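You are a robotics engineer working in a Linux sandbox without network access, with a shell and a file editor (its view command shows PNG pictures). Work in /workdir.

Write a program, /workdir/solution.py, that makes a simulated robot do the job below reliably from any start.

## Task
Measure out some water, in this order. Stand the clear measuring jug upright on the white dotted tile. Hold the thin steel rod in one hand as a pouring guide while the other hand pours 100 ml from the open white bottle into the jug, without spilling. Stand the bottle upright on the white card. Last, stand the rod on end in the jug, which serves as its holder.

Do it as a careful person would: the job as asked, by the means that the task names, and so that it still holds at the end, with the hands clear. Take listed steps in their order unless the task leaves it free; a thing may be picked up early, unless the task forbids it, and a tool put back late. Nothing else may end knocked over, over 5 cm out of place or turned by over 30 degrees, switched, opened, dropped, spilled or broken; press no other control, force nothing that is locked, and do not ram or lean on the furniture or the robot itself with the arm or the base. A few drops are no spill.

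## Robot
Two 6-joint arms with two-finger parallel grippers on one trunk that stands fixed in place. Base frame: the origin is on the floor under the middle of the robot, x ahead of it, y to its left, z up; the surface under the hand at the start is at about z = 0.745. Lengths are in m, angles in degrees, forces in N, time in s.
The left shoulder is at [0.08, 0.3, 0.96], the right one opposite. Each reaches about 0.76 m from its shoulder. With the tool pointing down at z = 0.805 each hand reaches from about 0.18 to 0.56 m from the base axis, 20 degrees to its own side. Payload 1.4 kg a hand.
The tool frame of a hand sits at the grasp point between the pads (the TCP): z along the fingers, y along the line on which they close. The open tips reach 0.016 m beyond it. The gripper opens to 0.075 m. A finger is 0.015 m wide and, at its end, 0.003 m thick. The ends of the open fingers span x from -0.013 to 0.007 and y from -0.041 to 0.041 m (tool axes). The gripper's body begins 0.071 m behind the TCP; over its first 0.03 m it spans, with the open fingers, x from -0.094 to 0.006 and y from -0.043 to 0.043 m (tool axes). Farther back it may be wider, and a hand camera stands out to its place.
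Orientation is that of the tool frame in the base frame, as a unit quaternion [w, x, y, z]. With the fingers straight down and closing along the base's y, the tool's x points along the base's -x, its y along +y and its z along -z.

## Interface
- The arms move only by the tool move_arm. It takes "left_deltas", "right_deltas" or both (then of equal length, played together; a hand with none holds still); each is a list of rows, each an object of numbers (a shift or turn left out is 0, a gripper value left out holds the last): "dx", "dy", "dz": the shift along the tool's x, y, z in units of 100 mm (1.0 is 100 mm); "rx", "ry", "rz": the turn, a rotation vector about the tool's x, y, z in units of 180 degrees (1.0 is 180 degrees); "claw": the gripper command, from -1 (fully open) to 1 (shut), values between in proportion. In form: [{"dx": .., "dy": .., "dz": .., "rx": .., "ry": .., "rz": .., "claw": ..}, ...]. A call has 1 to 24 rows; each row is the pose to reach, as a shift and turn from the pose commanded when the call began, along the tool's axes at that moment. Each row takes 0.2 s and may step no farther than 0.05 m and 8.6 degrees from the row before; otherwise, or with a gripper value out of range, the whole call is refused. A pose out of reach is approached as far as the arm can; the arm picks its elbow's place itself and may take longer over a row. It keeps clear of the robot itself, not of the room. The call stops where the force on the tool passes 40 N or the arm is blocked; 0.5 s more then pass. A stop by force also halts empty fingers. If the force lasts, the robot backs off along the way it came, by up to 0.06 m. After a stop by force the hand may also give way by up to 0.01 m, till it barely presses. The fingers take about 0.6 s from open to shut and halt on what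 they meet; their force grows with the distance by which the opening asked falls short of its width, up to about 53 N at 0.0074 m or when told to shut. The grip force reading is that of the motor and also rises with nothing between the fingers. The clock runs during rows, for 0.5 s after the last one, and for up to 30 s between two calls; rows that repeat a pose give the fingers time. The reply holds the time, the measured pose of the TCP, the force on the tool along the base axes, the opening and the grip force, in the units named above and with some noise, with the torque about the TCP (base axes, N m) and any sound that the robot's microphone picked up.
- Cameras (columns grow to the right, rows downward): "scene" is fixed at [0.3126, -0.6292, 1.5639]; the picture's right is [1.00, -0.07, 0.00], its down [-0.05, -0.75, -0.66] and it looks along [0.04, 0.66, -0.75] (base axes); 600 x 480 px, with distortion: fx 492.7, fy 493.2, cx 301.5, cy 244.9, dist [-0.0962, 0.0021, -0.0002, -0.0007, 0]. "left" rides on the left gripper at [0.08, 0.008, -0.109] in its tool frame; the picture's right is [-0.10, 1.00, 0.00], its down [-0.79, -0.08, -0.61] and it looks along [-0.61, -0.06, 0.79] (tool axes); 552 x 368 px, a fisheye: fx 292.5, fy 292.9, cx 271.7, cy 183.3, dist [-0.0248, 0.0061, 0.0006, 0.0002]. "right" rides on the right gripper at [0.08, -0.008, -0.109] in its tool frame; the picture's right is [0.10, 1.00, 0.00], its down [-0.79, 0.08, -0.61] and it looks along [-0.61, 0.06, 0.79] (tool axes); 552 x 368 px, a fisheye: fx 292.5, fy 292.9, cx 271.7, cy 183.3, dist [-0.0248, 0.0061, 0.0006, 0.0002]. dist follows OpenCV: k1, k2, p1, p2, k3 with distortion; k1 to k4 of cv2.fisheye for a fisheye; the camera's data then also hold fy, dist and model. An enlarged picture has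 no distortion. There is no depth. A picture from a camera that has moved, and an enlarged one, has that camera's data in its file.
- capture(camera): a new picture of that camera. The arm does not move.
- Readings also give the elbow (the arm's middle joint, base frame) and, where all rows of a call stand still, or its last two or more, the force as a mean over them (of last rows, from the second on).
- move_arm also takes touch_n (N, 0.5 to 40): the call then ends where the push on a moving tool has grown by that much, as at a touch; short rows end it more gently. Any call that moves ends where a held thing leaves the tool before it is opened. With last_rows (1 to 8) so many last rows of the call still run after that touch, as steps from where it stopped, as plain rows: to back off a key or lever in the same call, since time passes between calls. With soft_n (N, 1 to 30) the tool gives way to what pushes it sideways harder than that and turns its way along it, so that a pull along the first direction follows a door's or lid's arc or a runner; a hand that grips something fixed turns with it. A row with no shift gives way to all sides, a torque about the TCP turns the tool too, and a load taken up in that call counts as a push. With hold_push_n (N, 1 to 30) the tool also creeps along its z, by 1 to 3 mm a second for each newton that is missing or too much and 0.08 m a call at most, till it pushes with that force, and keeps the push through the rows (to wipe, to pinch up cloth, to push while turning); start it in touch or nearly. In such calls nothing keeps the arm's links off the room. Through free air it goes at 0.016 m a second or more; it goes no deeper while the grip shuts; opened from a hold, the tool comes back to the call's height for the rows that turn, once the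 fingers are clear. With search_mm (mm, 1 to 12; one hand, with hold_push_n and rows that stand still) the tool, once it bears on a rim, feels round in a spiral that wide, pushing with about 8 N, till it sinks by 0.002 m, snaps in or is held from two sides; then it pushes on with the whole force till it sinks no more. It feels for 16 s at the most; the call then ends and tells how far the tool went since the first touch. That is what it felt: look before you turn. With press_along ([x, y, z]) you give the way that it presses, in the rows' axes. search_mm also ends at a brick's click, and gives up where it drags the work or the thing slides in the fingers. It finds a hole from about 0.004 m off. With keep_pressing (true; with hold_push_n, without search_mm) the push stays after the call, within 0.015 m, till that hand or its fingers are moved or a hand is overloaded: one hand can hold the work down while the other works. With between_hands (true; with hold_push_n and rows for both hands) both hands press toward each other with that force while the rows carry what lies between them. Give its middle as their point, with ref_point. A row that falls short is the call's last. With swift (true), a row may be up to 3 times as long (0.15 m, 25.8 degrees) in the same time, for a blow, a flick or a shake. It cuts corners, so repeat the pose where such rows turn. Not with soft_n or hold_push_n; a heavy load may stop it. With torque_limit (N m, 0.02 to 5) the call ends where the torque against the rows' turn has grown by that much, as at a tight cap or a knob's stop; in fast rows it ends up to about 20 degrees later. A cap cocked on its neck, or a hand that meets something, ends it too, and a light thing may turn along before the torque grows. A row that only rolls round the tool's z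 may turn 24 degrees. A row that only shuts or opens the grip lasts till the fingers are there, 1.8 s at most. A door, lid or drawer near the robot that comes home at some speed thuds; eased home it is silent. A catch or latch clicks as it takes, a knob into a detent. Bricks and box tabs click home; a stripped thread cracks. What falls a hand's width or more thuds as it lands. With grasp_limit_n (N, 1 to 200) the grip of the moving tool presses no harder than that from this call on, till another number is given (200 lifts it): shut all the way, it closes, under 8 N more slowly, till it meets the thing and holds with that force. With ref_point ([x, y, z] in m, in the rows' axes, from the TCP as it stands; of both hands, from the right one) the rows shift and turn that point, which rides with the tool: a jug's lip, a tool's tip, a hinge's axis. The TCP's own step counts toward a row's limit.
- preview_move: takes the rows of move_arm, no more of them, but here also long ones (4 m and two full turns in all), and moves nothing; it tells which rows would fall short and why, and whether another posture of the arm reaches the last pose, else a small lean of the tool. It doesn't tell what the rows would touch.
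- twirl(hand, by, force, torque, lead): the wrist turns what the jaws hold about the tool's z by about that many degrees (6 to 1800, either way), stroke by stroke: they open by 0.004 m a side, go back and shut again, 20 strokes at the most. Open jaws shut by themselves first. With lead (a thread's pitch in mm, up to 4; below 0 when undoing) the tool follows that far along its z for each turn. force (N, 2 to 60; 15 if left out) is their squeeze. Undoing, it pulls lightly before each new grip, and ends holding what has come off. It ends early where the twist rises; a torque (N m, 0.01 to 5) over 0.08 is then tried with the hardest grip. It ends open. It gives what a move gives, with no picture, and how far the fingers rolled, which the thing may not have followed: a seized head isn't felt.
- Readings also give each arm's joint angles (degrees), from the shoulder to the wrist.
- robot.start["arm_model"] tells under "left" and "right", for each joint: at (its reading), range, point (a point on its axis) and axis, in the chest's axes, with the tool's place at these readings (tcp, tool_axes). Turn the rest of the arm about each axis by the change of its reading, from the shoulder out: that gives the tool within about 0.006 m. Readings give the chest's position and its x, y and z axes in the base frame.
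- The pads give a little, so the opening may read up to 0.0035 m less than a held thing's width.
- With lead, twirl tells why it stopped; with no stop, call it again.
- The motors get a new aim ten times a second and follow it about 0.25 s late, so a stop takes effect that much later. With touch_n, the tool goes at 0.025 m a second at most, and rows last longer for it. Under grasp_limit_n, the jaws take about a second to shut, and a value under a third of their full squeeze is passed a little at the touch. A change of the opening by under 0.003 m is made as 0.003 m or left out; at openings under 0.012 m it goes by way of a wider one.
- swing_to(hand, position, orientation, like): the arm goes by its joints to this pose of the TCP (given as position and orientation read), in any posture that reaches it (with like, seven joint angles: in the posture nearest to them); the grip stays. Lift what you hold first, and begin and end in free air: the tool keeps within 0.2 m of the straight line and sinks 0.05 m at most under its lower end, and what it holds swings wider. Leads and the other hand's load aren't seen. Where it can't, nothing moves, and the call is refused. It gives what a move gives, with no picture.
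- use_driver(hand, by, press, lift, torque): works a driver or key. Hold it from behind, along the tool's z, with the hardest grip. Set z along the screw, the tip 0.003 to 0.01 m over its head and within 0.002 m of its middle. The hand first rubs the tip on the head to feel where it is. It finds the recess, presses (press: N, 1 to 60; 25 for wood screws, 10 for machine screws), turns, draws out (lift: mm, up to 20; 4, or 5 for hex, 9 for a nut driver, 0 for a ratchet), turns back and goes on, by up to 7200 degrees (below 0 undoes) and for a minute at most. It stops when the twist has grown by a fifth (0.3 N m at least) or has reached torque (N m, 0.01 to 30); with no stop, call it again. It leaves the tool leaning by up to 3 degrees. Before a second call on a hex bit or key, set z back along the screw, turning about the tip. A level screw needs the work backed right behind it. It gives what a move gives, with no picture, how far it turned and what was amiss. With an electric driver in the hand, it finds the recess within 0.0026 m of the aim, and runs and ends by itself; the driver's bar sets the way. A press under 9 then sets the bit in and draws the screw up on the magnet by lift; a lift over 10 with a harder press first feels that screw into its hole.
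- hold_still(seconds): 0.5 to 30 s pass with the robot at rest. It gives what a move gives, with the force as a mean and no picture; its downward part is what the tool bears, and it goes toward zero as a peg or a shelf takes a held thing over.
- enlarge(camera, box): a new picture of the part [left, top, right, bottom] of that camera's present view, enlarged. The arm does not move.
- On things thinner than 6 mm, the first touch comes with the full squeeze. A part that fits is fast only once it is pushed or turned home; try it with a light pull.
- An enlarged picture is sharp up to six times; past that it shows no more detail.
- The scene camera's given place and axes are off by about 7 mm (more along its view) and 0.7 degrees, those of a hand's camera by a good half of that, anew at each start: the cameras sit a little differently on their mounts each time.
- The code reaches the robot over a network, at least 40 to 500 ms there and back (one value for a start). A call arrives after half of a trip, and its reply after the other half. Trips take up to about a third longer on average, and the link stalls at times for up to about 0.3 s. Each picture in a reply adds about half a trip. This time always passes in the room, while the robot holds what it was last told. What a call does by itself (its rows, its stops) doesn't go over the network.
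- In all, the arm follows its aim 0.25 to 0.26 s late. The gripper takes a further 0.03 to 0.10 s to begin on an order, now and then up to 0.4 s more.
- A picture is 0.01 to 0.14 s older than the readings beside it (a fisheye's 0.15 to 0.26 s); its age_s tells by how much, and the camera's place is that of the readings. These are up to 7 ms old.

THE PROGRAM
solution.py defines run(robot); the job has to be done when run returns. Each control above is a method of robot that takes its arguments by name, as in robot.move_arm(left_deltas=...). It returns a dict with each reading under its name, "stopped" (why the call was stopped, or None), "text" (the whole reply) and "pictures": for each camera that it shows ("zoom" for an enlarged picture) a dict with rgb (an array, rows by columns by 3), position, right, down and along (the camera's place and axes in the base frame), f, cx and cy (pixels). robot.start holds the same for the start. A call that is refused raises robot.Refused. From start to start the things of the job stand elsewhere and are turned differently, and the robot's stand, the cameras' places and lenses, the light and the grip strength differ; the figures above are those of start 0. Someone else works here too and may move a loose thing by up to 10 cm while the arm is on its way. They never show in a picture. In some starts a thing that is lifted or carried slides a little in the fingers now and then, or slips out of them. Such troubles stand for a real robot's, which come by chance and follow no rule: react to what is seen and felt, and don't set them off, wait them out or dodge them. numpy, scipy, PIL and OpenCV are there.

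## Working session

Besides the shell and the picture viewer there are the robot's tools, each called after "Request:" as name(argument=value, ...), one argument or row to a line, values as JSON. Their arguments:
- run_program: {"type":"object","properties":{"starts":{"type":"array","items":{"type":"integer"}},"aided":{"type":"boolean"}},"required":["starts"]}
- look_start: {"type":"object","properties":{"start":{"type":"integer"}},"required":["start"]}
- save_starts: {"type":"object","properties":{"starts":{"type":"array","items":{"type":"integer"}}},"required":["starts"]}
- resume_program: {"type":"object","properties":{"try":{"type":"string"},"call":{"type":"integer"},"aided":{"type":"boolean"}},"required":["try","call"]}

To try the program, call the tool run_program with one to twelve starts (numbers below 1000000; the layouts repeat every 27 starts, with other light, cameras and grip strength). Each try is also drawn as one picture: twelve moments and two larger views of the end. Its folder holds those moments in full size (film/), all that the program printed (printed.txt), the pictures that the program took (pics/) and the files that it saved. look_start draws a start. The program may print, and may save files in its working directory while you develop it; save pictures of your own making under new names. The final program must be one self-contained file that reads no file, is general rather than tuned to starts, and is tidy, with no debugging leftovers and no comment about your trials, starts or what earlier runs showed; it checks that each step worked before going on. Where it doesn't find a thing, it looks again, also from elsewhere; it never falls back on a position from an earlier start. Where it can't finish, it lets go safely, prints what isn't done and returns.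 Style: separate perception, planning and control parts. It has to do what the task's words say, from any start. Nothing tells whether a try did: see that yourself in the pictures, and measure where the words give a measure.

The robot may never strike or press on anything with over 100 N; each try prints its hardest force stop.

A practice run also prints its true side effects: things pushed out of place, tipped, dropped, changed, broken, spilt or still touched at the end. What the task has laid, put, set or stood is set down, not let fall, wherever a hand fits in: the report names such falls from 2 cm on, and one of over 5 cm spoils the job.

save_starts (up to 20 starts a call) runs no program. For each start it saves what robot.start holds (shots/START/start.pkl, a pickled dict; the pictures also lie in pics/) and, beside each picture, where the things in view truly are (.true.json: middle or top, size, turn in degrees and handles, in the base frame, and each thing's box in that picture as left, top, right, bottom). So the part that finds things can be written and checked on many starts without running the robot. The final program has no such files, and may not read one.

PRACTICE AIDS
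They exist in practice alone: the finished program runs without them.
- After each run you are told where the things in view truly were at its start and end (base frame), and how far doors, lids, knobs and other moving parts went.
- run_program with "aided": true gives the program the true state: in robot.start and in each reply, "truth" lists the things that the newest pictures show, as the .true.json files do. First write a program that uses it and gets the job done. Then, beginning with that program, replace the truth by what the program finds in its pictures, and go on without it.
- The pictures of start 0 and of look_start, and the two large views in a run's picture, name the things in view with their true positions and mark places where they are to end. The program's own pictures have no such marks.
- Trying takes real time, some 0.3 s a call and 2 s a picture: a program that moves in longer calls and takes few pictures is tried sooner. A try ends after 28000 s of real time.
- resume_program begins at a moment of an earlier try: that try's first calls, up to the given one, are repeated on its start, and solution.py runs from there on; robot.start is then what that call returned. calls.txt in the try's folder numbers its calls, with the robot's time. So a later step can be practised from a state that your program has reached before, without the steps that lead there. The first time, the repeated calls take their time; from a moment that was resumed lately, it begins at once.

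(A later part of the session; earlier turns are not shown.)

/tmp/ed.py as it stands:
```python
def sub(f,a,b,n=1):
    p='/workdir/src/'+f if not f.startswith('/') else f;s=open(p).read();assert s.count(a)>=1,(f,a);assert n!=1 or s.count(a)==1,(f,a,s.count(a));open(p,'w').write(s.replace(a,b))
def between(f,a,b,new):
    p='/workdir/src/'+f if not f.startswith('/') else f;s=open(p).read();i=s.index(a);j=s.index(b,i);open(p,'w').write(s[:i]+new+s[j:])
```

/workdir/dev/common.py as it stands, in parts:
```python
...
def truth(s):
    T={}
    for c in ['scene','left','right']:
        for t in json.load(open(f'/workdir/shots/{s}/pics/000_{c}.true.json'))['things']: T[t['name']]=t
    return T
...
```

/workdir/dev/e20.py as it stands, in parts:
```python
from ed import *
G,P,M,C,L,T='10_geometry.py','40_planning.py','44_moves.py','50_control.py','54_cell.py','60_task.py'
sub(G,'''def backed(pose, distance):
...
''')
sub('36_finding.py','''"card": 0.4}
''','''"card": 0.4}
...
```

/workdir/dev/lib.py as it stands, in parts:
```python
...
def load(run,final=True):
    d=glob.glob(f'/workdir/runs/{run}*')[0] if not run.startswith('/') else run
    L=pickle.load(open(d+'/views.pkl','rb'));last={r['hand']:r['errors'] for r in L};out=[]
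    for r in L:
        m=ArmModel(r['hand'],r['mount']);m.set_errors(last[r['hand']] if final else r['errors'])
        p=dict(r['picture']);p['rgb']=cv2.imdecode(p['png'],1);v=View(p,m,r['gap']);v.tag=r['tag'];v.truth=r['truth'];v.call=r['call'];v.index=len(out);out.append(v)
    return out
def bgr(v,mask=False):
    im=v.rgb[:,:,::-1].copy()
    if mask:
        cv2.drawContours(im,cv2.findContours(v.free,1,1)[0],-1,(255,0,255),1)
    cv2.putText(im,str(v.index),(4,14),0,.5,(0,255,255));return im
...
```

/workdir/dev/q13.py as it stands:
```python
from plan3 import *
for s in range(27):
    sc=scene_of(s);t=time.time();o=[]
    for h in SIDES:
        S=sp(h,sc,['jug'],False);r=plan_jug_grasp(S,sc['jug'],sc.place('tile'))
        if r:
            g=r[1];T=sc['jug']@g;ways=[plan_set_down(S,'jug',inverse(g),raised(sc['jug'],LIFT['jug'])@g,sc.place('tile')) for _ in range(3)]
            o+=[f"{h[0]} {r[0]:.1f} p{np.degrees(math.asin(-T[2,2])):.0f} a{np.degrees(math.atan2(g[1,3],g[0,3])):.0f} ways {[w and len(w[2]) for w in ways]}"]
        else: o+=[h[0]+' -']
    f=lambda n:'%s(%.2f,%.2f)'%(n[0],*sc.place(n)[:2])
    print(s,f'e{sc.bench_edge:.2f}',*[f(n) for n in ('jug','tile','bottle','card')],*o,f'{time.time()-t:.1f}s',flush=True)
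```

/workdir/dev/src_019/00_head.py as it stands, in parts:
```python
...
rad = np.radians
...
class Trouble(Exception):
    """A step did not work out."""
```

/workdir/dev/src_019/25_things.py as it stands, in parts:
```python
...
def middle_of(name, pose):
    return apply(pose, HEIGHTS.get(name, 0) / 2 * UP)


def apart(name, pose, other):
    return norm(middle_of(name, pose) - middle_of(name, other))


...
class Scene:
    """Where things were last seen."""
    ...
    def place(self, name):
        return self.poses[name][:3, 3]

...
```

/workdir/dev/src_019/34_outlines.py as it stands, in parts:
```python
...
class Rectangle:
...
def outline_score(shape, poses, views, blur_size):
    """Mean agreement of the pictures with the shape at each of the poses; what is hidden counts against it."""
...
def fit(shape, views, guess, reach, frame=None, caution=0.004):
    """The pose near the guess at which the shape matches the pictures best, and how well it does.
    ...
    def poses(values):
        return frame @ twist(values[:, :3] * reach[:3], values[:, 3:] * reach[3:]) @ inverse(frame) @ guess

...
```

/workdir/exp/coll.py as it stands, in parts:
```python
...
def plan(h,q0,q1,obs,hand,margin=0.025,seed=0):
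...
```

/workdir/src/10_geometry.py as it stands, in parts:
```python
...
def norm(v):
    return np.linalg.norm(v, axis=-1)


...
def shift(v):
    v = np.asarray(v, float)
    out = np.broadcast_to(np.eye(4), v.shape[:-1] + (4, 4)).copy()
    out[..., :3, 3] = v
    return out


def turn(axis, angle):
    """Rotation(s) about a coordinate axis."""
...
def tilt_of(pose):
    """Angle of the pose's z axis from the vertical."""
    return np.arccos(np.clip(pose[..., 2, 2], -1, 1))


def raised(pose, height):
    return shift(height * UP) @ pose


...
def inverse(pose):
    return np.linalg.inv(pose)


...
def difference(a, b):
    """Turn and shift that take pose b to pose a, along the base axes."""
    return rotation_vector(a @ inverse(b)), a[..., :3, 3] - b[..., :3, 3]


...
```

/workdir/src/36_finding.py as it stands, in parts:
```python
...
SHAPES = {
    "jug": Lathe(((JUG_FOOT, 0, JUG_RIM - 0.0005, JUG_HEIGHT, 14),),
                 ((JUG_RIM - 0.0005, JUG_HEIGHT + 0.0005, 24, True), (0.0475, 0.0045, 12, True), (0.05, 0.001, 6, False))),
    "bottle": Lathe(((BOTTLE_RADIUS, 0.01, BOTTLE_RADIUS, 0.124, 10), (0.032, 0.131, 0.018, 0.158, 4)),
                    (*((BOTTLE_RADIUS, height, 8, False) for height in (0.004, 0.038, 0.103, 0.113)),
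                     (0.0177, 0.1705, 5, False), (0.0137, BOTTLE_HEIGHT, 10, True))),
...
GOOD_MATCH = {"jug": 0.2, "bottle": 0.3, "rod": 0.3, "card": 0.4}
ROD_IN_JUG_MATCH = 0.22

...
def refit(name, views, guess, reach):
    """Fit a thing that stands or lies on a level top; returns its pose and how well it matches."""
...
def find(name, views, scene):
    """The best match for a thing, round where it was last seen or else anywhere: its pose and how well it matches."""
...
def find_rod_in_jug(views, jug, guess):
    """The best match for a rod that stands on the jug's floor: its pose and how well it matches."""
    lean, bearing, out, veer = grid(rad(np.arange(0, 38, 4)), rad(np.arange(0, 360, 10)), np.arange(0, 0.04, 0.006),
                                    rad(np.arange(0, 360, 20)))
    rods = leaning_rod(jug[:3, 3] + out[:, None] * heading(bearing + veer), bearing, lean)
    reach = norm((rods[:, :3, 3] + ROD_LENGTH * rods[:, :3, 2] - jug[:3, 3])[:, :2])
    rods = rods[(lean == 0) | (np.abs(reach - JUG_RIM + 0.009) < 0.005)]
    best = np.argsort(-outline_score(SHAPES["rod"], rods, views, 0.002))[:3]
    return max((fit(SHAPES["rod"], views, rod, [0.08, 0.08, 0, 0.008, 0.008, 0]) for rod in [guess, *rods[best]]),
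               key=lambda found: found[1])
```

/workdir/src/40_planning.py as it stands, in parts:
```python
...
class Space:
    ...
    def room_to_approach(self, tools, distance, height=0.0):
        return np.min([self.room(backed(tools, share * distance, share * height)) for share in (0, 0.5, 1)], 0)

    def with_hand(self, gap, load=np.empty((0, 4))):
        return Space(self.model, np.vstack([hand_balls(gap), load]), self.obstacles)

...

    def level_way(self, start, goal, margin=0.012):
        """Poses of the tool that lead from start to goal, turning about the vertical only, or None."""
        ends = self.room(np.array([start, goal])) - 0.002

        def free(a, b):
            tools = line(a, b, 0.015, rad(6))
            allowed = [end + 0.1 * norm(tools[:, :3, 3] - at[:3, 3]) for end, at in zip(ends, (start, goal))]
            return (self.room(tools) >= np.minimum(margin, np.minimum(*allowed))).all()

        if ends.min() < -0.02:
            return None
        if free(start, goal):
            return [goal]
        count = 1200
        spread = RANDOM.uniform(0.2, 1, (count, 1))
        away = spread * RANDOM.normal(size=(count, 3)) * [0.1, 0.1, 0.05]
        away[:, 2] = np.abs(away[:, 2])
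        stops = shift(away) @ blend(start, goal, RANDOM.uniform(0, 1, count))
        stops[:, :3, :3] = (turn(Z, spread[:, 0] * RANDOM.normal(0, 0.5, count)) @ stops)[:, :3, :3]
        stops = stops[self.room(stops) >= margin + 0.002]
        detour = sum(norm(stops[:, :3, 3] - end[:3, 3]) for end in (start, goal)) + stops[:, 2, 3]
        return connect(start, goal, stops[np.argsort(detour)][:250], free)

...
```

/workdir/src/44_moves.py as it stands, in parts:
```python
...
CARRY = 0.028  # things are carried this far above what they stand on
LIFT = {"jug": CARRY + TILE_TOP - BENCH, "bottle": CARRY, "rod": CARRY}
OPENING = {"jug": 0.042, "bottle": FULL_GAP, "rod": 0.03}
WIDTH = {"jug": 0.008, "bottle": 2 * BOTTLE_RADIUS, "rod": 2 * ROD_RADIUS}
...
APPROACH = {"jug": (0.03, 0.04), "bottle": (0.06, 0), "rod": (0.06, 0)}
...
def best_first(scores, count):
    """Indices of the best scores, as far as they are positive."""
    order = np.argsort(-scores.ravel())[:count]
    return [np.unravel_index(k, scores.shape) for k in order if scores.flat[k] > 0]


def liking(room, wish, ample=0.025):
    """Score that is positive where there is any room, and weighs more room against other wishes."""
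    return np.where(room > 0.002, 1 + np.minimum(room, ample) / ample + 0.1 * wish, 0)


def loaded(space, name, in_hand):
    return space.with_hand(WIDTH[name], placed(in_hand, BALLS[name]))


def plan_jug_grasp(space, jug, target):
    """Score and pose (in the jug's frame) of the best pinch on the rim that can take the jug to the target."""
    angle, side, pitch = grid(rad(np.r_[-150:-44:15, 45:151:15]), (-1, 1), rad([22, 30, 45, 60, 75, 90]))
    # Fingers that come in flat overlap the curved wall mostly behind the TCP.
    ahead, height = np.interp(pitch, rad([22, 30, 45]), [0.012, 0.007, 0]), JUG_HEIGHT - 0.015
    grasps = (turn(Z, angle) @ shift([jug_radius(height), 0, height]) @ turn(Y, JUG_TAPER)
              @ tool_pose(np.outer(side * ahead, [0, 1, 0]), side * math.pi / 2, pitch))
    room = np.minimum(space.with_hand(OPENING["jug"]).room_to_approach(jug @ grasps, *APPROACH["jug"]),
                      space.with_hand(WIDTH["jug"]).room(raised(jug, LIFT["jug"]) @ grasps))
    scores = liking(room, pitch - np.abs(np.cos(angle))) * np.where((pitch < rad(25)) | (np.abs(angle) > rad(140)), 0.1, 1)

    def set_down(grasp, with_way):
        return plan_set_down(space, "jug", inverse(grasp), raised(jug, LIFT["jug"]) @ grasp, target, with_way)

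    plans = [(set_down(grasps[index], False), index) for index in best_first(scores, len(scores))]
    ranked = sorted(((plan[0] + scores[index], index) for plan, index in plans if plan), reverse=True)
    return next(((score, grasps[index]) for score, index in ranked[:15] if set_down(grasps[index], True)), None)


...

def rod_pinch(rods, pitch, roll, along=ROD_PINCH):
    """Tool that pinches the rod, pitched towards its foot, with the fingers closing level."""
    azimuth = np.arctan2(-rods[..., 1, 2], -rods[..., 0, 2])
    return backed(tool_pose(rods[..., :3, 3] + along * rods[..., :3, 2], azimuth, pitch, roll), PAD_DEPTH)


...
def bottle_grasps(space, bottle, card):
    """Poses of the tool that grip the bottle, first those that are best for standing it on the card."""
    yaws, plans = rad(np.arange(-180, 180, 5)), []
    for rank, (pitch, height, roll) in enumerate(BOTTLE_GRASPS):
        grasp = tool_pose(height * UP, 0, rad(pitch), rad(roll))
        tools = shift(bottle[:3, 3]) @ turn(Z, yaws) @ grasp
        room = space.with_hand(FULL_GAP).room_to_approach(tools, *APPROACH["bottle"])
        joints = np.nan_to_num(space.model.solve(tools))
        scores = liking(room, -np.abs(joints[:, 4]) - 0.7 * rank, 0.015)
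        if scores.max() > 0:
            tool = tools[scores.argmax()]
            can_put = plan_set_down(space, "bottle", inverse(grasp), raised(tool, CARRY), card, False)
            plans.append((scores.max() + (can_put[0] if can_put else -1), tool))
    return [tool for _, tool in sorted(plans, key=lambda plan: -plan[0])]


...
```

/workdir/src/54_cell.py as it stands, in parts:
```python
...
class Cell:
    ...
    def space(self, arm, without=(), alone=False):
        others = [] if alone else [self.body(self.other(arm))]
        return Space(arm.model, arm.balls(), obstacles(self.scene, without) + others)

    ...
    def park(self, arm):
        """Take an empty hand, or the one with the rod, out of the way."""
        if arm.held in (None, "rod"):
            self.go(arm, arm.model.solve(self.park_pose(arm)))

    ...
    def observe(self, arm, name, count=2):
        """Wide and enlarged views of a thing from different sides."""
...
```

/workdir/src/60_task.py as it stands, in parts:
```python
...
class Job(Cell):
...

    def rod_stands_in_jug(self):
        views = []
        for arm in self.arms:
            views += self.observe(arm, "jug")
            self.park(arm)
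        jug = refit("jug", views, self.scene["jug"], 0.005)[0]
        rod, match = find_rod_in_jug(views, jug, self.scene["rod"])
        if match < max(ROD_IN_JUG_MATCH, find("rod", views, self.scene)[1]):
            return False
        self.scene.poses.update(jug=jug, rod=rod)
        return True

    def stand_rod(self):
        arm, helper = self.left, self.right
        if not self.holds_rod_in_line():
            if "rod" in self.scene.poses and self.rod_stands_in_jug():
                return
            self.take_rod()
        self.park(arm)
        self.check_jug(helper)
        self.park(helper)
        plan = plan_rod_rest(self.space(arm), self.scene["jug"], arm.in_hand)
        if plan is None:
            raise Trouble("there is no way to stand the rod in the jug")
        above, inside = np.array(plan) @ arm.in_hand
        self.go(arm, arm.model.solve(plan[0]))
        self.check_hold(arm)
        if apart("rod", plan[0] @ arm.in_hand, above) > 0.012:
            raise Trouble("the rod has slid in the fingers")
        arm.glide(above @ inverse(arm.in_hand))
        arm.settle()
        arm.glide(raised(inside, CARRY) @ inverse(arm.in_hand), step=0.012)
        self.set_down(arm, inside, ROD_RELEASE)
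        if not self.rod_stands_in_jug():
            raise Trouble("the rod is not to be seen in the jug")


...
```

```bash
cd /workdir/dev && cat > e21.py <<'E'
from ed import *
G,P,M,C,L,T='10_geometry.py','40_planning.py','44_moves.py','50_control.py','54_cell.py','60_task.py'
sub(P,'def level_way(self, start, goal, margin=0.012):','def level_way(self, start, goal, detours=True, margin=0.014):')
sub(P,'''            return [goal]
        count = 1200
''','''            return [goal]
        if not detours:
            return None
        count = 1200
''')
between(M,'''
    def set_down(grasp, with_way)''','def rod_pinch','''    for detours, count in ((False, len(scores)), (True, 20)):
        plans = [(plan_set_down(space, "jug", inverse(grasps[index]), lifted[index], target, detours), index)
                 for index in best_first(scores, count)]
        found = [(plan[0] + scores[index], grasps[index]) for plan, index in plans if plan]
        if found:
            return max(found, key=lambda entry: entry[0])
    return None


def resting_poses(space, name, in_hand, start, target):
    """Scores and poses of the tool, best first, for standing a held thing on the target."""
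    yaws = rad(np.arange(-180, 180, 7.5))
    tools = shift(target) @ turn(Z, yaws) @ inverse(in_hand)
    room = np.minimum(space.with_hand(OPENING[name]).room_to_approach(tools, *APPROACH[name]),
                      loaded(space, name, in_hand).room(raised(tools, CARRY)))
    # The jug's handle is to point away from where the bottle will pour.
    wish = np.minimum(3 * np.cos(yaws - rad(90)), 0.5) if name == "jug" else 0
    scores = liking(room, wish - norm(difference(tools, start)[0]), 0.02)
    return [(scores[index], tools[index]) for index in best_first(scores, 10)[::2]]


def plan_set_down(space, name, in_hand, start, target, detours=True):
    """Score, final pose of the tool and the way to above it, for standing a held thing on the target; or None."""
    carrying, choices = loaded(space, name, in_hand), resting_poses(space, name, in_hand, start, target)
    for roundabout in sorted({False, detours}):
        for score, tool in choices:
            way = carrying.level_way(start, raised(tool, CARRY), roundabout)
            if way:
                return score - 0.4 * roundabout, tool, way
    return None


''')
sub(M,'''    room = np.minimum(space.with_hand(OPENING["jug"]).room_to_approach(jug @ grasps, *APPROACH["jug"]),
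                      space.with_hand(WIDTH["jug"]).room(raised(jug, LIFT["jug"]) @ grasps))
''','''    opened, lifted = space.with_hand(OPENING["jug"]), raised(jug, LIFT["jug"]) @ grasps
    room = np.minimum(opened.room_to_approach(jug @ grasps, *APPROACH["jug"]), opened.room(lifted))
''')
sub(M,'''            can_put = plan_set_down(space, "bottle", inverse(grasp), raised(tool, CARRY), card, False)
            plans.append((scores.max() + (can_put[0] if can_put else -1), tool))
''','''            rests = resting_poses(space, "bottle", inverse(grasp), tool, card)
            plans.append((scores.max() + (rests[0][0] if rests else -1), tool))
''')
E
python e21.py && (python q13.py > /tmp/a.txt & python plan4.py > /tmp/b.txt 2>&1; wait); cut -d' ' -f1,7- /tmp/a.txt; cut -c1-150 /tmp/b.txt
```

```text
0 l 3.6 p30 a-97 ways [1, 1, 1] r 3.0 p30 a-127 ways [1, 1, 1] 0.7s
1 l 3.7 p30 a-52 ways [1, 1, 1] r 3.3 p30 a-52 ways [1, 1, 1] 0.5s
2 l 3.0 p30 a-127 ways [1, 1, 1] r - 0.1s
3 l 3.5 p30 a112 ways [1, 1, 1] r 3.6 p30 a112 ways [1, 1, 1] 0.5s
4 l 3.9 p30 a-142 ways [1, 1, 1] r 3.9 p45 a90 ways [1, 1, 1] 0.8s
5 l 3.2 p30 a113 ways [1, 1, 1] r 3.5 p30 a-113 ways [1, 1, 1] 0.4s
6 l 3.9 p30 a-112 ways [1, 1, 1] r 3.9 p30 a-127 ways [1, 1, 1] 0.4s
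7 l 3.3 p30 a52 ways [1, 1, 1] r 3.4 p30 a97 ways [1, 1, 1] 0.3s
8 l 3.3 p30 a-67 ways [1, 1, 1] r 2.2 p22 a117 ways [1, 1, 1] 0.2s
9 l 3.1 p30 a-83 ways [1, 1, 1] r 3.9 p30 a-112 ways [1, 1, 1] 0.3s
10 l 3.4 p30 a113 ways [1, 1, 1] r - 0.2s
11 l 3.6 p30 a-52 ways [1, 1, 1] r - 0.2s
12 l 2.2 p22 a117 ways [1, 1, 1] r 3.3 p30 a68 ways [1, 1, 1] 0.3s
13 l 4.1 p30 a97 ways [1, 1, 1] r 4.1 p45 a45 ways [1, 1, 1] 0.5s
14 l 3.2 p30 a97 ways [1, 1, 1] r 3.4 p30 a142 ways [1, 1, 1] 0.4s
15 l 3.9 p30 a-127 ways [1, 1, 1] r 3.0 p30 a-142 ways [1, 1, 1] 0.4s
16 l 3.7 p30 a98 ways [1, 1, 1] r 4.1 p86 a-120 ways [1, 1, 1] 0.7s
17 l 3.6 p30 a-52 ways [1, 1, 1] r 3.6 p30 a82 ways [1, 1, 1] 0.3s
18 l 2.1 p22 a-63 ways [1, 1, 1] r 2.0 p22 a-132 ways [1, 1, 1] 0.2s
19 l 3.5 p30 a83 ways [1, 1, 1] r 2.2 p22 a123 ways [1, 1, 1] 0.4s
20 l 3.5 p30 a-112 ways [1, 1, 1] r 2.1 p22 a-102 ways [1, 1, 1] 0.3s
21 l 3.2 p30 a-113 ways [1, 1, 1] r 3.3 p30 a-53 ways [1, 1, 1] 0.4s
22 l 3.8 p30 a113 ways [1, 1, 1] r 3.9 p30 a-113 ways [1, 1, 1] 0.5s
23 l 3.6 p30 a68 ways [1, 1, 1] r 3.2 p30 a113 ways [1, 1, 1] 0.4s
24 l 4.1 p30 a98 ways [1, 1, 1] r 4.0 p30 a-128 ways [1, 1, 1] 0.5s
25 l 3.6 p30 a-112 ways [1, 1, 1] r 2.0 p22 a102 ways [1, 1, 1] 0.4s
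26 l 3.6 p30 a-67 ways [1, 1, 1] r 3.2 p30 a82 ways [1, 1, 1] 0.4s
0 l grasp#0 25 dn n8 bearing 120 slant 42 entry 0.026 way 1 card 2.0 1 rest lean 11/11 gap 0.014 3.9s
1 l shift 0.12 grasp#0 25 dn n8 bearing 150 slant 34 entry 0.022 way 1 card 2.0 1 rest lean 11/11 gap 0.014 4.2s
2 l grasp#0 25 dn n8 bearing 130 slant 34 entry 0.016 way 2 card 2.0 1 rest lean 11/31 gap 0.014 2.6s
3 l shift 0.09 grasp#0 25 dn n8 bearing 150 slant 34 entry 0.017 way 1 card 1.9 1 rest lean 11/11 gap 0.014 4.2s
4 l shift 0.03 grasp#0 25 up n8 bearing 120 slant 26 entry 0.024 way 1 card 2.0 1 rest lean 11/21 gap 0.014 4.6s
5 r shift 0.03 grasp#0 25 dn n8 bearing 140 slant 34 entry 0.017 way 1 card 2.0 1 rest lean 11/11 gap 0.014 4.3s
6 l grasp#0 25 dn n8 bearing 140 slant 42 entry 0.014 way 2 card 2.0 1 rest lean 11/31 gap 0.014 2.8s
7 l shift 0.02 grasp#0 25 dn n8 bearing 110 slant 42 entry 0.014 way 1 card 2.0 1 rest lean 11/41 gap 0.014 5.9s
8 l grasp#0 25 dn n8 bearing 130 slant 34 entry 0.025 way 1 card 1.9 1 rest lean 11/31 gap 0.014 1.9s
9 r grasp#0 25 dn n8 bearing 140 slant 34 entry 0.017 way 1 card 2.0 1 rest lean 11/31 gap 0.014 2.5s
10 l shift 0.06 grasp#0 25 dn n8 bearing 130 slant 34 entry 0.016 way 1 card 2.0 1 rest lean 11/11 gap 0.014 4.2s
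11 l grasp#0 25 dn n8 bearing 130 slant 34 entry 0.016 way 2 card 2.0 1 rest lean 11/21 gap 0.014 2.6s
12 r shift 0.07 grasp#0 25 up n8 bearing 160 slant 18 entry 0.011 way 2 card 2.0 1 rest lean 11/41 gap 0.014 4.4s
13 l shift 0.06 grasp#0 25 dn n8 bearing 140 slant 34 entry 0.018 way 2 card 2.0 1 rest lean 11/41 gap 0.014 4.2s
14 l grasp#0 25 dn n8 bearing 150 slant 34 entry 0.018 way 1 card 1.9 1 rest lean 11/41 gap 0.014 3.5s
15 l shift 0.19 grasp#0 25 dn n8 bearing 150 slant 34 entry 0.016 way 2 card 2.0 1 rest lean 11/11 gap 0.014 6.3s
16 r shift 0.04 grasp#0 25 up n8 bearing 120 slant 18 entry 0.010 way 1 card 2.0 1 rest lean 11/11 gap 0.014 6.4s
17 l grasp#0 20 dn n8 bearing 120 slant 34 entry 0.017 way 1 card 1.6 2 rest lean 11/21 gap 0.014 2.2s
18 l shift 0.07 grasp#0 25 dn n8 bearing 150 slant 34 entry 0.016 way 2 card 2.0 1 rest lean 11/21 gap 0.014 5.2s
19 l grasp#0 25 dn n7 bearing 120 slant 34 entry 0.012 way 1 card 2.0 1 rest lean 11/11 gap 0.014 5.0s
20 l shift 0.04 grasp#0 25 dn n8 bearing 150 slant 34 entry 0.016 way 2 card 2.0 1 rest lean 11/41 gap 0.014 6.2s
21 l grasp#1 20 dn n5 bearing 110 slant 42 entry 0.011 way 1 card 1.6 2 rest lean 15/25 gap 0.021 3.6s
22 l grasp#0 25 dn n8 bearing 150 slant 34 entry 0.016 way 1 card 2.0 1 rest lean 11/21 gap 0.014 4.6s
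23 l grasp#0 25 dn n8 bearing 130 slant 34 entry 0.016 way 1 card 1.9 1 rest lean 11/11 gap 0.014 2.5s
24 l shift 0.03 grasp#0 25 dn n8 bearing 130 slant 34 entry 0.011 way 2 card 2.0 1 rest lean 11/11 gap 0.014 6.2s
25 l shift 0.07 grasp#0 25 dn n8 bearing 130 slant 42 entry 0.026 way 1 card 2.0 1 rest lean 11/11 gap 0.014 6.3s
26 l grasp#0 25 dn n8 bearing 120 slant 34 entry 0.013 way 1 card 2.0 1 rest lean 11/31 gap 0.014 3.6s
```

```bash
cd /workdir/dev && cat > e22.py <<'E'
from ed import *
G,P,M,C,L,T='10_geometry.py','40_planning.py','44_moves.py','50_control.py','54_cell.py','60_task.py'
between(M,'    for detours, count in ((False','def resting_poses','''    found = []
    for detours, count in ((False, len(scores)), (True, 20)):
        for index in best_first(scores, count):
            plan = plan_set_down(space, "jug", inverse(grasps[index]), lifted[index], target, detours)
            if plan:
                found.append((plan[0] + scores[index], grasps[index]))
                if detours or len(found) == 30:
                    break
        if any(score > 2.7 for score, _ in found):
            break
    return max(found, key=lambda entry: entry[0], default=None)


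''')
E
python e22.py; grep -h "rod in jug\|find rod" ../runs/019_start3[028]/printed.txt ../runs/014*/printed.txt| cut -c1-120; for s in 30 32 38; do tail -22 ../runs/019_start$s/printed.txt | cut -c1-120 | grep -v grip; done
```

```text
[90 t108 v48] find rod 26 0.47 err [-2. -2. -2.] yaw -24/164 tilt 91.6/0
[148 t215 v75] find rod 4 0.49 err [-3. -2. -2.] yaw 164/164 tilt 91.6/0
[151 t222 v76] find rod 1 0.45 err [ 1. -1. -2.] yaw -17/164 tilt 91.6/0
[170 t249 v80] find rod 4 0.53 err [ 1.  0. -2.] yaw 122/121 tilt 91.6/11
[173 t255 v81] find rod 1 0.45 err [ 1.  6. -2.] yaw -58/121 tilt 91.6/11
[193 t285 v85] find rod 4 0.44 err [-3.  1. -2.] yaw 122/122 tilt 91.6/11
[196 t291 v86] find rod 1 0.44 err [-1.  5. -2.] yaw 124/122 tilt 91.6/11
[218 t322 v90] find rod 4 0.49 err [-3.  0. -2.] yaw -58/122 tilt 91.6/11
[221 t327 v91] find rod 1 0.50 err [ 6. -4. -2.] yaw -55/122 tilt 91.6/11
[237 t356 v95] find rod 4 0.55 err [-0. -0. -2.] yaw 124/122 tilt 91.6/11
[240 t363 v96] find rod 1 0.44 err [ 1.  3. -2.] yaw 123/122 tilt 91.6/11
[625 t995 v246] rod in jug 0.27 err [33. -4. -9.] yaw 152/162 tilt 34.7/78
[634 t1014 v250] rod in jug 0.29 err [-1. -2. -2.] yaw 163/162 tilt 14.3/78
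[643 t1031 v254] rod in jug 0.33 err [-3.  1. -1.] yaw 163/162 tilt 13.4/78
[86 t110 v47] find rod 26 0.41 err [  1. -12.  -2.] yaw 5/0 tilt 91.6/0
[140 t218 v68] find rod 4 0.54 err [ 1. -1. -2.] yaw -2/0 tilt 91.6/0
[143 t225 v69] find rod 1 0.56 err [ 0.  1. -2.] yaw 1/0 tilt 91.6/0
[163 t256 v73] find rod 4 0.54 err [ 0.  2. -2.] yaw -59/-59 tilt 91.6/0
[166 t262 v74] find rod 1 0.50 err [ 1.  1. -2.] yaw -59/-59 tilt 91.6/0
[517 t810 v209] rod in jug 0.42 err [-1. -0. -2.] yaw -165/-168 tilt 18.1/74
[90 t114 v49] find rod 26 0.37 err [ 1.  1. -2.] yaw 68/-114 tilt 91.6/0
[144 t215 v70] find rod 4 0.50 err [-3. -1. -2.] yaw -114/-114 tilt 91.6/0
[147 t223 v71] find rod 1 0.37 err [-2. -7. -2.] yaw 68/-114 tilt 91.6/0
[169 t255 v75] find rod 4 0.52 err [-2.  0. -2.] yaw -114/-114 tilt 91.6/0
[172 t260 v76] find rod 1 0.40 err [-1.  2. -2.] yaw -115/-114 tilt 91.6/0
[512 t803 v217] rod in jug 0.30 err [-17.  -8.   1.] yaw 137/159 tilt 12.1/109
[519 t817 v221] rod in jug 0.29 err [ 0. -2. -1.] yaw 157/159 tilt 17.2/109
[529 t835 v225] rod in jug 0.38 err [-14. -19.  -5.] yaw 131/159 tilt 28.0/109
[152 t190 v80] find rod 26 0.51 err [-7. -7. -2.] yaw -52/127 tilt 91.6/0
[209 t310 v101] find rod 4 0.43 err [-4.  3. -2.] yaw -50/127 tilt 91.6/0
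[212 t318 v102] find rod 1 0.44 err [-14.  11.  -2.] yaw 119/127 tilt 91.6/0
[229 t346 v106] find rod 4 0.52 err [-1.  0. -2.] yaw 99/97 tilt 91.6/58
[235 t354 v110] find rod 4 0.57 err [-3.  1. -2.] yaw 99/97 tilt 91.6/58
[238 t359 v111] find rod 1 0.38 err [-0.  2. -2.] yaw 98/97 tilt 91.6/58
[88 t123 v47] find rod 26 0.48 err [-6. -3. -2.] yaw -65/-64 tilt 91.6/0
[145 t253 v68] find rod 4 0.53 err [ 3.  3. -2.] yaw -60/-64 tilt 91.6/0
[148 t264 v69] find rod 1 0.50 err [ 5.  4. -2.] yaw -61/-64 tilt 91.6/0
[164 t286 v73] find rod 4 0.52 err [-1.  2. -2.] yaw -81/-80 tilt 91.6/0
[167 t292 v74] find rod 1 0.46 err [-1.  2. -2.] yaw -80/-80 tilt 91.6/0
[538 t879 v234] rod in jug 0.39 err [ 3.  2. -0.] yaw -173/-174 tilt 15.4/106
[96 t114 v51] find rod 26 0.44 err [-0.  2. -2.] yaw -96/-96 tilt 91.6/0
[165 t241 v80] find rod 4 0.19 err [ 44. -83.  -2.] yaw -61/-96 tilt 91.6/0
[177 t261 v84] find rod 4 0.40 err [  27. -487.   -2.] yaw -76/-96 tilt 91.6/0
[184 t269 v88] find rod 4 0.32 err [  12. -395.   -2.] yaw -179/-96 tilt 91.6/0
[193 t284 v92] find rod 4 0.25 err [  -3. -291.   -2.] yaw -87/-96 tilt 91.6/0
[208 t309 v96] find rod 4 0.35 err [ -37. -266.   -2.] yaw -89/-96 tilt 91.6/0
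[216 t319 v101] find rod 4 0.33 err [ 183. -432.   -2.] yaw -88/-96 tilt 91.6/0
[225 t327 v105] find rod 4 0.23 err [  67. -534.   -2.] yaw -3/-96 tilt 91.6/0
[240 t356 v109] find rod 4 0.31 err [ 119. -493.   -2.] yaw -73/-96 tilt 91.6/0
[252 t374 v115] find rod 4 0.21 err [ 120. -348.   -2.] yaw -7/-96 tilt 91.6/0
[265 t401 v119] find rod 4 0.34 err [ 1.  7. -2.] yaw -98/-96 tilt 91.6/0
[271 t409 v123] find rod 4 0.49 err [-2. -0. -2.] yaw -96/-96 tilt 91.6/0
[274 t416 v124] find rod 1 0.45 err [-1. -1. -2.] yaw -95/-96 tilt 91.6/0
[290 t441 v128] find rod 4 0.43 err [-3.  3.  0.] yaw -109/-107 tilt 91.6/90
[296 t449 v132] find rod 4 0.48 err [-0. -0.  0.] yaw -107/-107 tilt 91.6/90
[299 t457 v133] find rod 1 0.50 err [ 141. -145.    0.] yaw -14/-107 tilt 91.6/90
[305 t465 v137] find rod 4 0.47 err [-0. -1.  0.] yaw -107/-107 tilt 91.6/90
[326 t497 v142] find rod 4 0.50 err [-2.  0.  0.] yaw -119/-118 tilt 91.6/90
[329 t504 v143] find rod 1 0.51 err [ 149. -210.    0.] yaw 161/-118 tilt 91.6/90
[341 t517 v149] find rod 4 0.50 err [-3.  1.  0.] yaw -120/-118 tilt 91.6/90
[366 t569 v154] find rod 4 0.44 err [-3.  1.  0.] yaw -120/-118 tilt 91.6/140
[369 t575 v155] find rod 1 0.42 err [-4. -2.  0.] yaw -119/-118 tilt 91.6/140
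[755 t1145 v323] rod in jug 0.29 err [-38. -51.  -0.] yaw -116/111 tilt 12.0/108
[762 t1159 v327] rod in jug 0.31 err [ 0. -4. -1.] yaw 119/111 tilt 16.3/108
[85 t149 v47] find rod 26 0.37 err [-168.  205.   -2.] yaw -89/80 tilt 91.6/0
[149 t308 v71] find rod 4 0.46 err [-20.   9.  -2.] yaw 80/80 tilt 91.6/0
[155 t320 v75] find rod 4 0.48 err [-5.  0. -2.] yaw 83/80 tilt 91.6/0
[158 t329 v76] find rod 1 0.46 err [ 2.  0. -2.] yaw 82/80 tilt 91.6/0
[89 t122 v47] find rod 26 0.45 err [-5. -7. -2.] yaw -66/-70 tilt 91.6/0
[149 t244 v69] find rod 4 0.49 err [-6.  1. -2.] yaw -67/-70 tilt 91.6/0
[152 t252 v70] find rod 1 0.57 err [-2.  2. -2.] yaw -70/-70 tilt 91.6/0
[172 t281 v74] find rod 4 0.55 err [-2.  3. -2.] yaw -81/-81 tilt 91.6/11
[175 t287 v75] find rod 1 0.47 err [-1.  1. -2.] yaw -81/-81 tilt 91.6/11
[511 t823 v221] rod in jug 0.35 err [-1.  1. -2.] yaw 178/173 tilt 15.6/76
[266 t419 v132] find rod 26 0.39 err [-3. -6. -2.] yaw -38/145 tilt 91.6/0
[318 t523 v153] find rod 4 0.47 err [ 5. -3. -2.] yaw 144/145 tilt 91.6/0
[321 t529 v154] find rod 1 0.54 err [-81.  34.  -2.] yaw -90/145 tilt 91.6/0
[327 t535 v158] find rod 4 0.52 err [ 3.  0. -2.] yaw 145/145 tilt 91.6/0
[587 t964 v264] rod in jug 0.40 err [-0.  1. -2.] yaw 113/116 tilt 31.2/63
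[555 t864 v222] in hand bottle 0.33 change [-1.4  0.2 -2.1] [-0.1 -2.1  0.3] err [-3.  2.  3.] yaw 120/97 tilt 0.4/3
[555 t864 v222] == done take_bottle
[557 t866 v223] in hand bottle 0.34 change [ 0.6  0.2 -0.9] [-0.2  0.6  0.4] err [-4.  1.  2.] yaw 120/97 tilt 2.0/4
[573 t888 v227] find bottle 4 0.63 err [-1.  1.  0.] yaw 120/97 tilt 0.0/0
[580 t903 v231] find card 4 0.53 err [-1.  3.  1.] yaw 104/-77 tilt 0.0/0
[580 t903 v231] == done stand_bottle
[581 t903 v231]   [stop] move_arm: left hand out of reach, approached as far as the arm can: row 2 (row 2: the arm would
Trouble in standing the rod in the jug: move_arm: left hand out of reach, approached as far as the arm can: row 2 (row 2
[595 t935 v237] find jug 6 0.43 err [-2. -1.  1.] yaw 123/121 tilt 0.0/0
[595 t935 v237]   turn err [-2. -1.  1.] yaw 123/121 tilt 0.0/0
[597 t943 v237] rod rest [21. 11.]
[606 t955 v242] in hand rod 0.42 change [-7.1  0.3  0.7] [-0.1 -1.9  0. ] err [-2. -0. -0.] yaw 171/171 tilt 22.4/69
[625 t995 v246] rod in jug 0.27 err [33. -4. -9.] yaw 152/162 tilt 34.7/78
[634 t1014 v250] rod in jug 0.29 err [-1. -2. -2.] yaw 163/162 tilt 14.3/78
Trouble in standing the rod in the jug: the rod is not to be seen in the jug.
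[643 t1031 v254] rod in jug 0.33 err [-3.  1. -1.] yaw 163/162 tilt 13.4/78
[643 t1031 v254] == done stand_rod
The jug holds about 97 ml.
real time 2026 cpu 108 calls 655 pictures 255 MB 472
[436 t679 v179] find card 4 0.55 err [-1.  1.  1.] yaw 130/-50 tilt 0.0/0
[442 t689 v183] find bottle 4 0.66 err [ 1. -2.  0.] yaw 120/58 tilt 0.0/0
[445 t697 v184] find bottle 1 0.44 err [-3. -1.  0.] yaw 120/58 tilt 0.0/0
[445 t697 v184] still there bottle True
[452 t705 v185] in hand bottle 0.30 change [-0.9  0.8 -1.4] [-0.3 -1.4  0.7] err [-2. -3.  3.] yaw 120/58 tilt 2.2/3
[452 t705 v185] == done take_bottle
[454 t707 v186] in hand bottle 0.30 change [-0.4  0.2  0.4] [-0.  -0.3  0.1] err [-2. -1.  3.] yaw 120/57 tilt 3.2/5
[469 t728 v190] find bottle 4 0.60 err [-0. -2.  0.] yaw 120/57 tilt 0.0/0
[475 t736 v194] find card 4 0.57 err [-1. -2.  1.] yaw 129/-50 tilt 0.0/0
[475 t736 v194] == done stand_bottle
[485 t751 v200] find jug 6 0.45 err [-3.  2.  0.] yaw 10/10 tilt 0.0/0
[485 t751 v200]   turn err [-3.  1.  0.] yaw 7/10 tilt 0.0/0
[487 t760 v200] rod rest [41. 11.]
[497 t780 v205] in hand rod 0.41 change [-1.   0.1 -2.2] [-0.  -0.3  0. ] err [-3. -0.  1.] yaw -179/-180 tilt 40.0/54
[517 t810 v209] rod in jug 0.42 err [-1. -0. -2.] yaw -165/-168 tilt 18.1/74
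[517 t810 v209] == done stand_rod
The jug holds about 97 ml.
real time 1850 cpu 80 calls 529 pictures 210 MB 477
[423 t661 v181] level tilt 91.6 95.1 ml ['91.8/0.010', '91.6/0.010', '91.4/0.015', '89.7/0.012']
[433 t675 v185] level tilt 91.9 95.9 ml ['91.9/0.010', '91.4/0.012', '93.9/0.014', '92.7/0.013']
[443 t688 v189] level tilt 92.1 98.6 ml ['95.3/0.010', '95.4/0.013', '94.6/0.012', '93.7/0.011']
[451 t699 v193] level tilt 92.1 99.4 ml ['96.9/0.013', '95.6/0.013', '95.3/0.011', '95.9/0.013']
[451 t699 v193] == done dose
[456 t711 v194] in hand bottle 0.23 change [0.  0.6 0.2] [-0.   0.2  0.1] err [-0. -1.  2.] yaw 111/-47 tilt 3.1/3
[470 t730 v198] find bottle 4 0.46 err [0. 1. 0.] yaw 112/-46 tilt 0.0/0
[476 t738 v202] find card 4 0.56 err [ 0. -1.  1.] yaw 81/-99 tilt 0.0/0
[476 t738 v202] == done stand_bottle
[486 t755 v208] find jug 6 0.27 err [-0. -1.  1.] yaw 150/151 tilt 0.0/0
[486 t755 v208]   turn err [-0. -1.  1.] yaw 148/151 tilt 0.0/0
[487 t760 v208] rod rest [21. 11.]
[496 t774 v213] in hand rod 0.37 change [0.9 0.5 2.3] [-0.3  0.3  0.1] err [ 2. -1. -1.] yaw 161/159 tilt 19.9/112
[512 t803 v217] rod in jug 0.30 err [-17.  -8.   1.] yaw 137/159 tilt 12.1/109
[519 t817 v221] rod in jug 0.29 err [ 0. -2. -1.] yaw 157/159 tilt 17.2/109
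Trouble in standing the rod in the jug: the rod is not to be seen in the jug.
[529 t835 v225] rod in jug 0.38 err [-14. -19.  -5.] yaw 131/159 tilt 28.0/109
[529 t835 v225] == done stand_rod
The jug holds about 99 ml.
real time 1774 cpu 92 calls 541 pictures 226 MB 480
```

```bash
cd /workdir/dev && cat > q16.py <<'E'
from lib import *
rows=[]
for s,idx in ((38,(215,217,219,221,223)),(30,(244,246,248,250,252))):
    V=load(f'019_start{s}')
    rows.append(np.hstack([cv2.resize(bgr(V[i]),(360,360),interpolation=cv2.INTER_AREA) for i in idx]))
cv2.imwrite('/tmp/m.png',np.vstack(rows))
E
python q16.py
```

```text
(no output)
```

View /tmp/m.png

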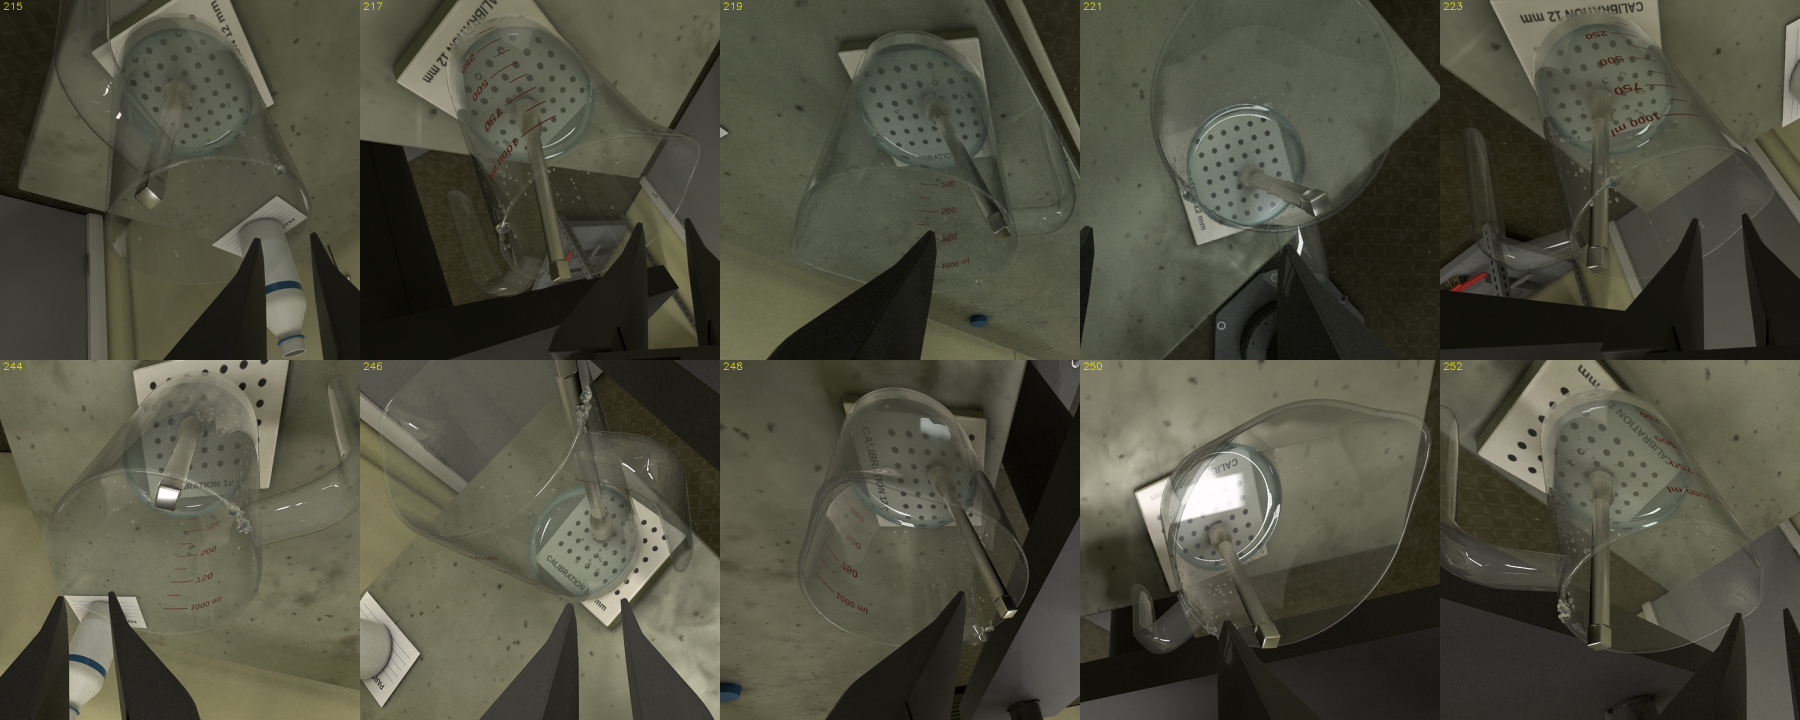

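```bash
cd /workdir/dev && cat > q17.py <<'E'
from lib import *
for run,pos,neg in (('019_start38',[range(214,222),range(218,226),range(214,218)],range(203,209)),('019_start30',[range(243,251),range(247,255),range(243,247)],range(232,238)),('014_start15',[range(320,328)],None),('019_start32',[range(206,210)],range(195,201))):
    V=load(run);d=glob.glob(f'/workdir/runs/{run}')[0];L=pickle.load(open(d+'/views.pkl','rb'))
    r=L[pos[0][-1]];sc=Scene(r['edge'],dict(r['scene']))
    for tag,I in [('pos',p) for p in pos]+[('neg',neg)]*(neg is not None):
        W=[V[i] for i in I];jug=refit('jug',W,sc['jug'],.005)[0]
        rod,m=find_rod_in_jug(W,jug,sc['rod']);near=fit(SHAPES['rod'],W,sc['rod'],[.08,.08,0,.008,.008,0])
        t=W[-1].truth['extension bar'];off=sc.place('tile')-W[-1].truth['calibration tile']['centre'];off[2]=0
        e=lambda p:((middle_of('rod',p)-off-t['centre'])*1e3).round()
        print(run,tag,len(W),f'{m:.2f}',e(rod),f'near {near[1]:.2f}',e(near[0]),f"lying {find('rod',W,sc)[1]:.2f}",flush=True)
E
python q17.py
```

```text
019_start38 pos 8 0.26 [ 3. -1. -1.] near 0.26 [ 3. -1. -1.] lying 0.25
019_start38 pos 8 0.30 [ 1. -1.  1.] near 0.28 [ 1. -2. -1.] lying 0.25
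019_start38 pos 4 0.30 [-14.  -7.   1.] near 0.29 [ 4. -0. -1.] lying 0.30
019_start38 neg 6 0.16 [ 125. -354. -184.] near 0.00 [  90. -338. -176.] lying 0.28
019_start30 pos 8 0.24 [-1. -1. -1.] near 0.24 [-1. -1. -2.] lying 0.26
019_start30 pos 8 0.31 [-3. -1. -1.] near 0.31 [-3. -1. -1.] lying 0.24
019_start30 pos 4 0.27 [33. -5. -9.] near 0.23 [-1. -0. -2.] lying 0.24
019_start30 neg 6 0.20 [ -57. -392. -179.] near 0.15 [ -84. -361. -179.] lying 0.15
014_start15 pos 8 0.32 [ 3.  8. -1.] near 0.30 [ 4. -4. -1.] lying 0.21
019_start32 pos 4 0.42 [ 0. -2. -2.] near 0.42 [ 0. -2. -2.] lying 0.23
019_start32 neg 6 0.19 [  90. -291. -178.] near 0.09 [  -7. -311. -180.] lying 0.15
```

```bash
cd /workdir/dev && cat > e23.py <<'E'
from ed import *
G,P,M,C,L,T='10_geometry.py','40_planning.py','44_moves.py','50_control.py','54_cell.py','60_task.py'
between(T,'    def rod_stands_in_jug','    def stand_rod','''    def rod_stands_in_jug(self):
        views = []
        for arm in self.arms:
            views += self.observe(arm, "jug")
            self.park(arm)
        if not views:
            raise Trouble("there is no view into the jug")
        jug = refit("jug", views, self.scene["jug"], 0.005)[0]
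        rod, match = find_rod_in_jug(views, jug, self.scene.poses.get("rod"))
        if match > ROD_IN_JUG_MATCH:
            self.scene.poses.update(jug=jug, rod=rod)
        return match > ROD_IN_JUG_MATCH

''')
sub(T,'''            if "rod" in self.scene.poses and self.rod_stands_in_jug():
''','''            beside = "rod" in self.scene.poses and apart("rod", self.scene["rod"], self.scene["jug"]) > 0.12
            if not beside and self.rod_stands_in_jug():
''')
sub('36_finding.py','ROD_IN_JUG_MATCH = 0.22','ROD_IN_JUG_MATCH = 0.21')
sub('36_finding.py','''    best = np.argsort(-outline_score(SHAPES["rod"], rods, views, 0.002))[:3]
    return max((fit(SHAPES["rod"], views, rod, [0.08, 0.08, 0, 0.008, 0.008, 0]) for rod in [guess, *rods[best]]),
               key=lambda found: found[1])
''','''    guesses = list(rods[np.argsort(-outline_score(SHAPES["rod"], rods, views, 0.002))[:3]])
    if guess is not None and tilt_of(guess) < rad(45):
        guesses.append(guess)
    return max((fit(SHAPES["rod"], views, rod, [0.08, 0.08, 0, 0.008, 0.008, 0]) for rod in guesses), key=lambda found: found[1])
''')
E
python e23.py; sed -n 20,62p ../runs/019_start30/printed.txt | cut -c1-190
```

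```text
[130 t185 v65] grip left (0.035,) 0.0348 0.2 [0.0, 0.9, 0.8]
[140 t197 v71] find jug 6 0.28 err [-3. 14.  1.] yaw 112/121 tilt 0.0/0
[140 t197 v71]   turn err [-5. 13.  1.] yaw 120/121 tilt 0.0/0
[142 t207 v71] == done stand_jug
[148 t215 v75] find rod 4 0.49 err [-3. -2. -2.] yaw 164/164 tilt 91.6/0
[148 t215 v75] rod shift True
[149 t219 v75] grip left (0.03,) 0.0297 0.2 [-0.2, -0.8, 1.4]
[151 t222 v76] find rod 1 0.45 err [ 1. -1. -2.] yaw -17/164 tilt 91.6/0
[151 t222 v76] still there rod True
[155 t228 v76] grip left (0, 200) 0.0102 59.8 [1.4, -0.5, 3.2]
[163 t241 v76] grip left (0.03,) 0.0303 0.0 [0.0, -0.5, 1.6]
[170 t249 v80] find rod 4 0.53 err [ 1.  0. -2.] yaw 122/121 tilt 91.6/11
[171 t251 v80] grip left (0.03,) 0.0303 0.1 [-2.2, 3.0, 1.9]
[173 t255 v81] find rod 1 0.45 err [ 1.  6. -2.] yaw -58/121 tilt 91.6/11
[173 t255 v81] still there rod True
[176 t265 v81] grip left (0, 1.5) 0.0174 0.7 [1.0, -0.3, 2.9]
Trouble in pouring the water along the rod: the fingers did not close on the rod.
[177 t266 v81] grip left (0,) 0.0102 59.7 [2.3, -1.6, 3.0]
[186 t278 v81] grip left (0.03,) 0.03 0.0 [-1.5, -3.1, 9.6]
[193 t285 v85] find rod 4 0.44 err [-3.  1. -2.] yaw 122/122 tilt 91.6/11
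[194 t288 v85] grip left (0.03,) 0.0303 0.1 [-3.1, 2.4, -0.3]
[196 t291 v86] find rod 1 0.44 err [-1.  5. -2.] yaw 124/122 tilt 91.6/11
[196 t291 v86] still there rod True
[199 t301 v86] grip left (0, 1.5) 0.0273 0.6 [0.1, -0.8, 2.8]
Trouble in pouring the water along the rod: the fingers did not close on the rod.
[200 t302 v86] grip left (0,) 0.0102 60.4 [-0.6, -1.2, 3.1]
[211 t316 v86] grip left (0.03,) 0.03 0.1 [-0.5, -0.1, 9.2]
[218 t322 v90] find rod 4 0.49 err [-3.  0. -2.] yaw -58/122 tilt 91.6/11
[219 t325 v90] grip left (0.03,) 0.03 0.2 [-0.2, 1.6, 0.8]
[221 t327 v91] find rod 1 0.50 err [ 6. -4. -2.] yaw -55/122 tilt 91.6/11
[221 t327 v91] still there rod True
[225 t335 v91] grip left (0, 1.5) 0.0177 4.0 [0.0, 0.2, 2.1]
Trouble in pouring the water along the rod: the fingers did not close on the rod.
[226 t336 v91] grip left (0,) 0.0171 57.6 [-2.8, 1.5, 2.3]
[227 t337 v91] grip left (0.03,) 0.03 0.1 [-2.3, -0.3, 3.4]
[237 t356 v95] find rod 4 0.55 err [-0. -0. -2.] yaw 124/122 tilt 91.6/11
[238 t360 v95] grip left (0.03,) 0.03 0.0 [-0.5, 3.1, 0.7]
[240 t363 v96] find rod 1 0.44 err [ 1.  3. -2.] yaw 123/122 tilt 91.6/11
[240 t363 v96] still there rod True
[243 t370 v96] grip left (0, 1.5) 0.0108 6.3 [2.1, -0.7, 3.5]
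[246 t378 v96] grip left (0,) 0.0102 60.1 [2.7, 1.6, -1.2]
[256 t397 v101] in hand rod 0.48 change [-1.4 -0.5  2.4] [-0.  -2.6  0. ] err [-4.  1. -2.] yaw 144/144 tilt 26.9/65
[256 t397 v101] == done take_rod
```

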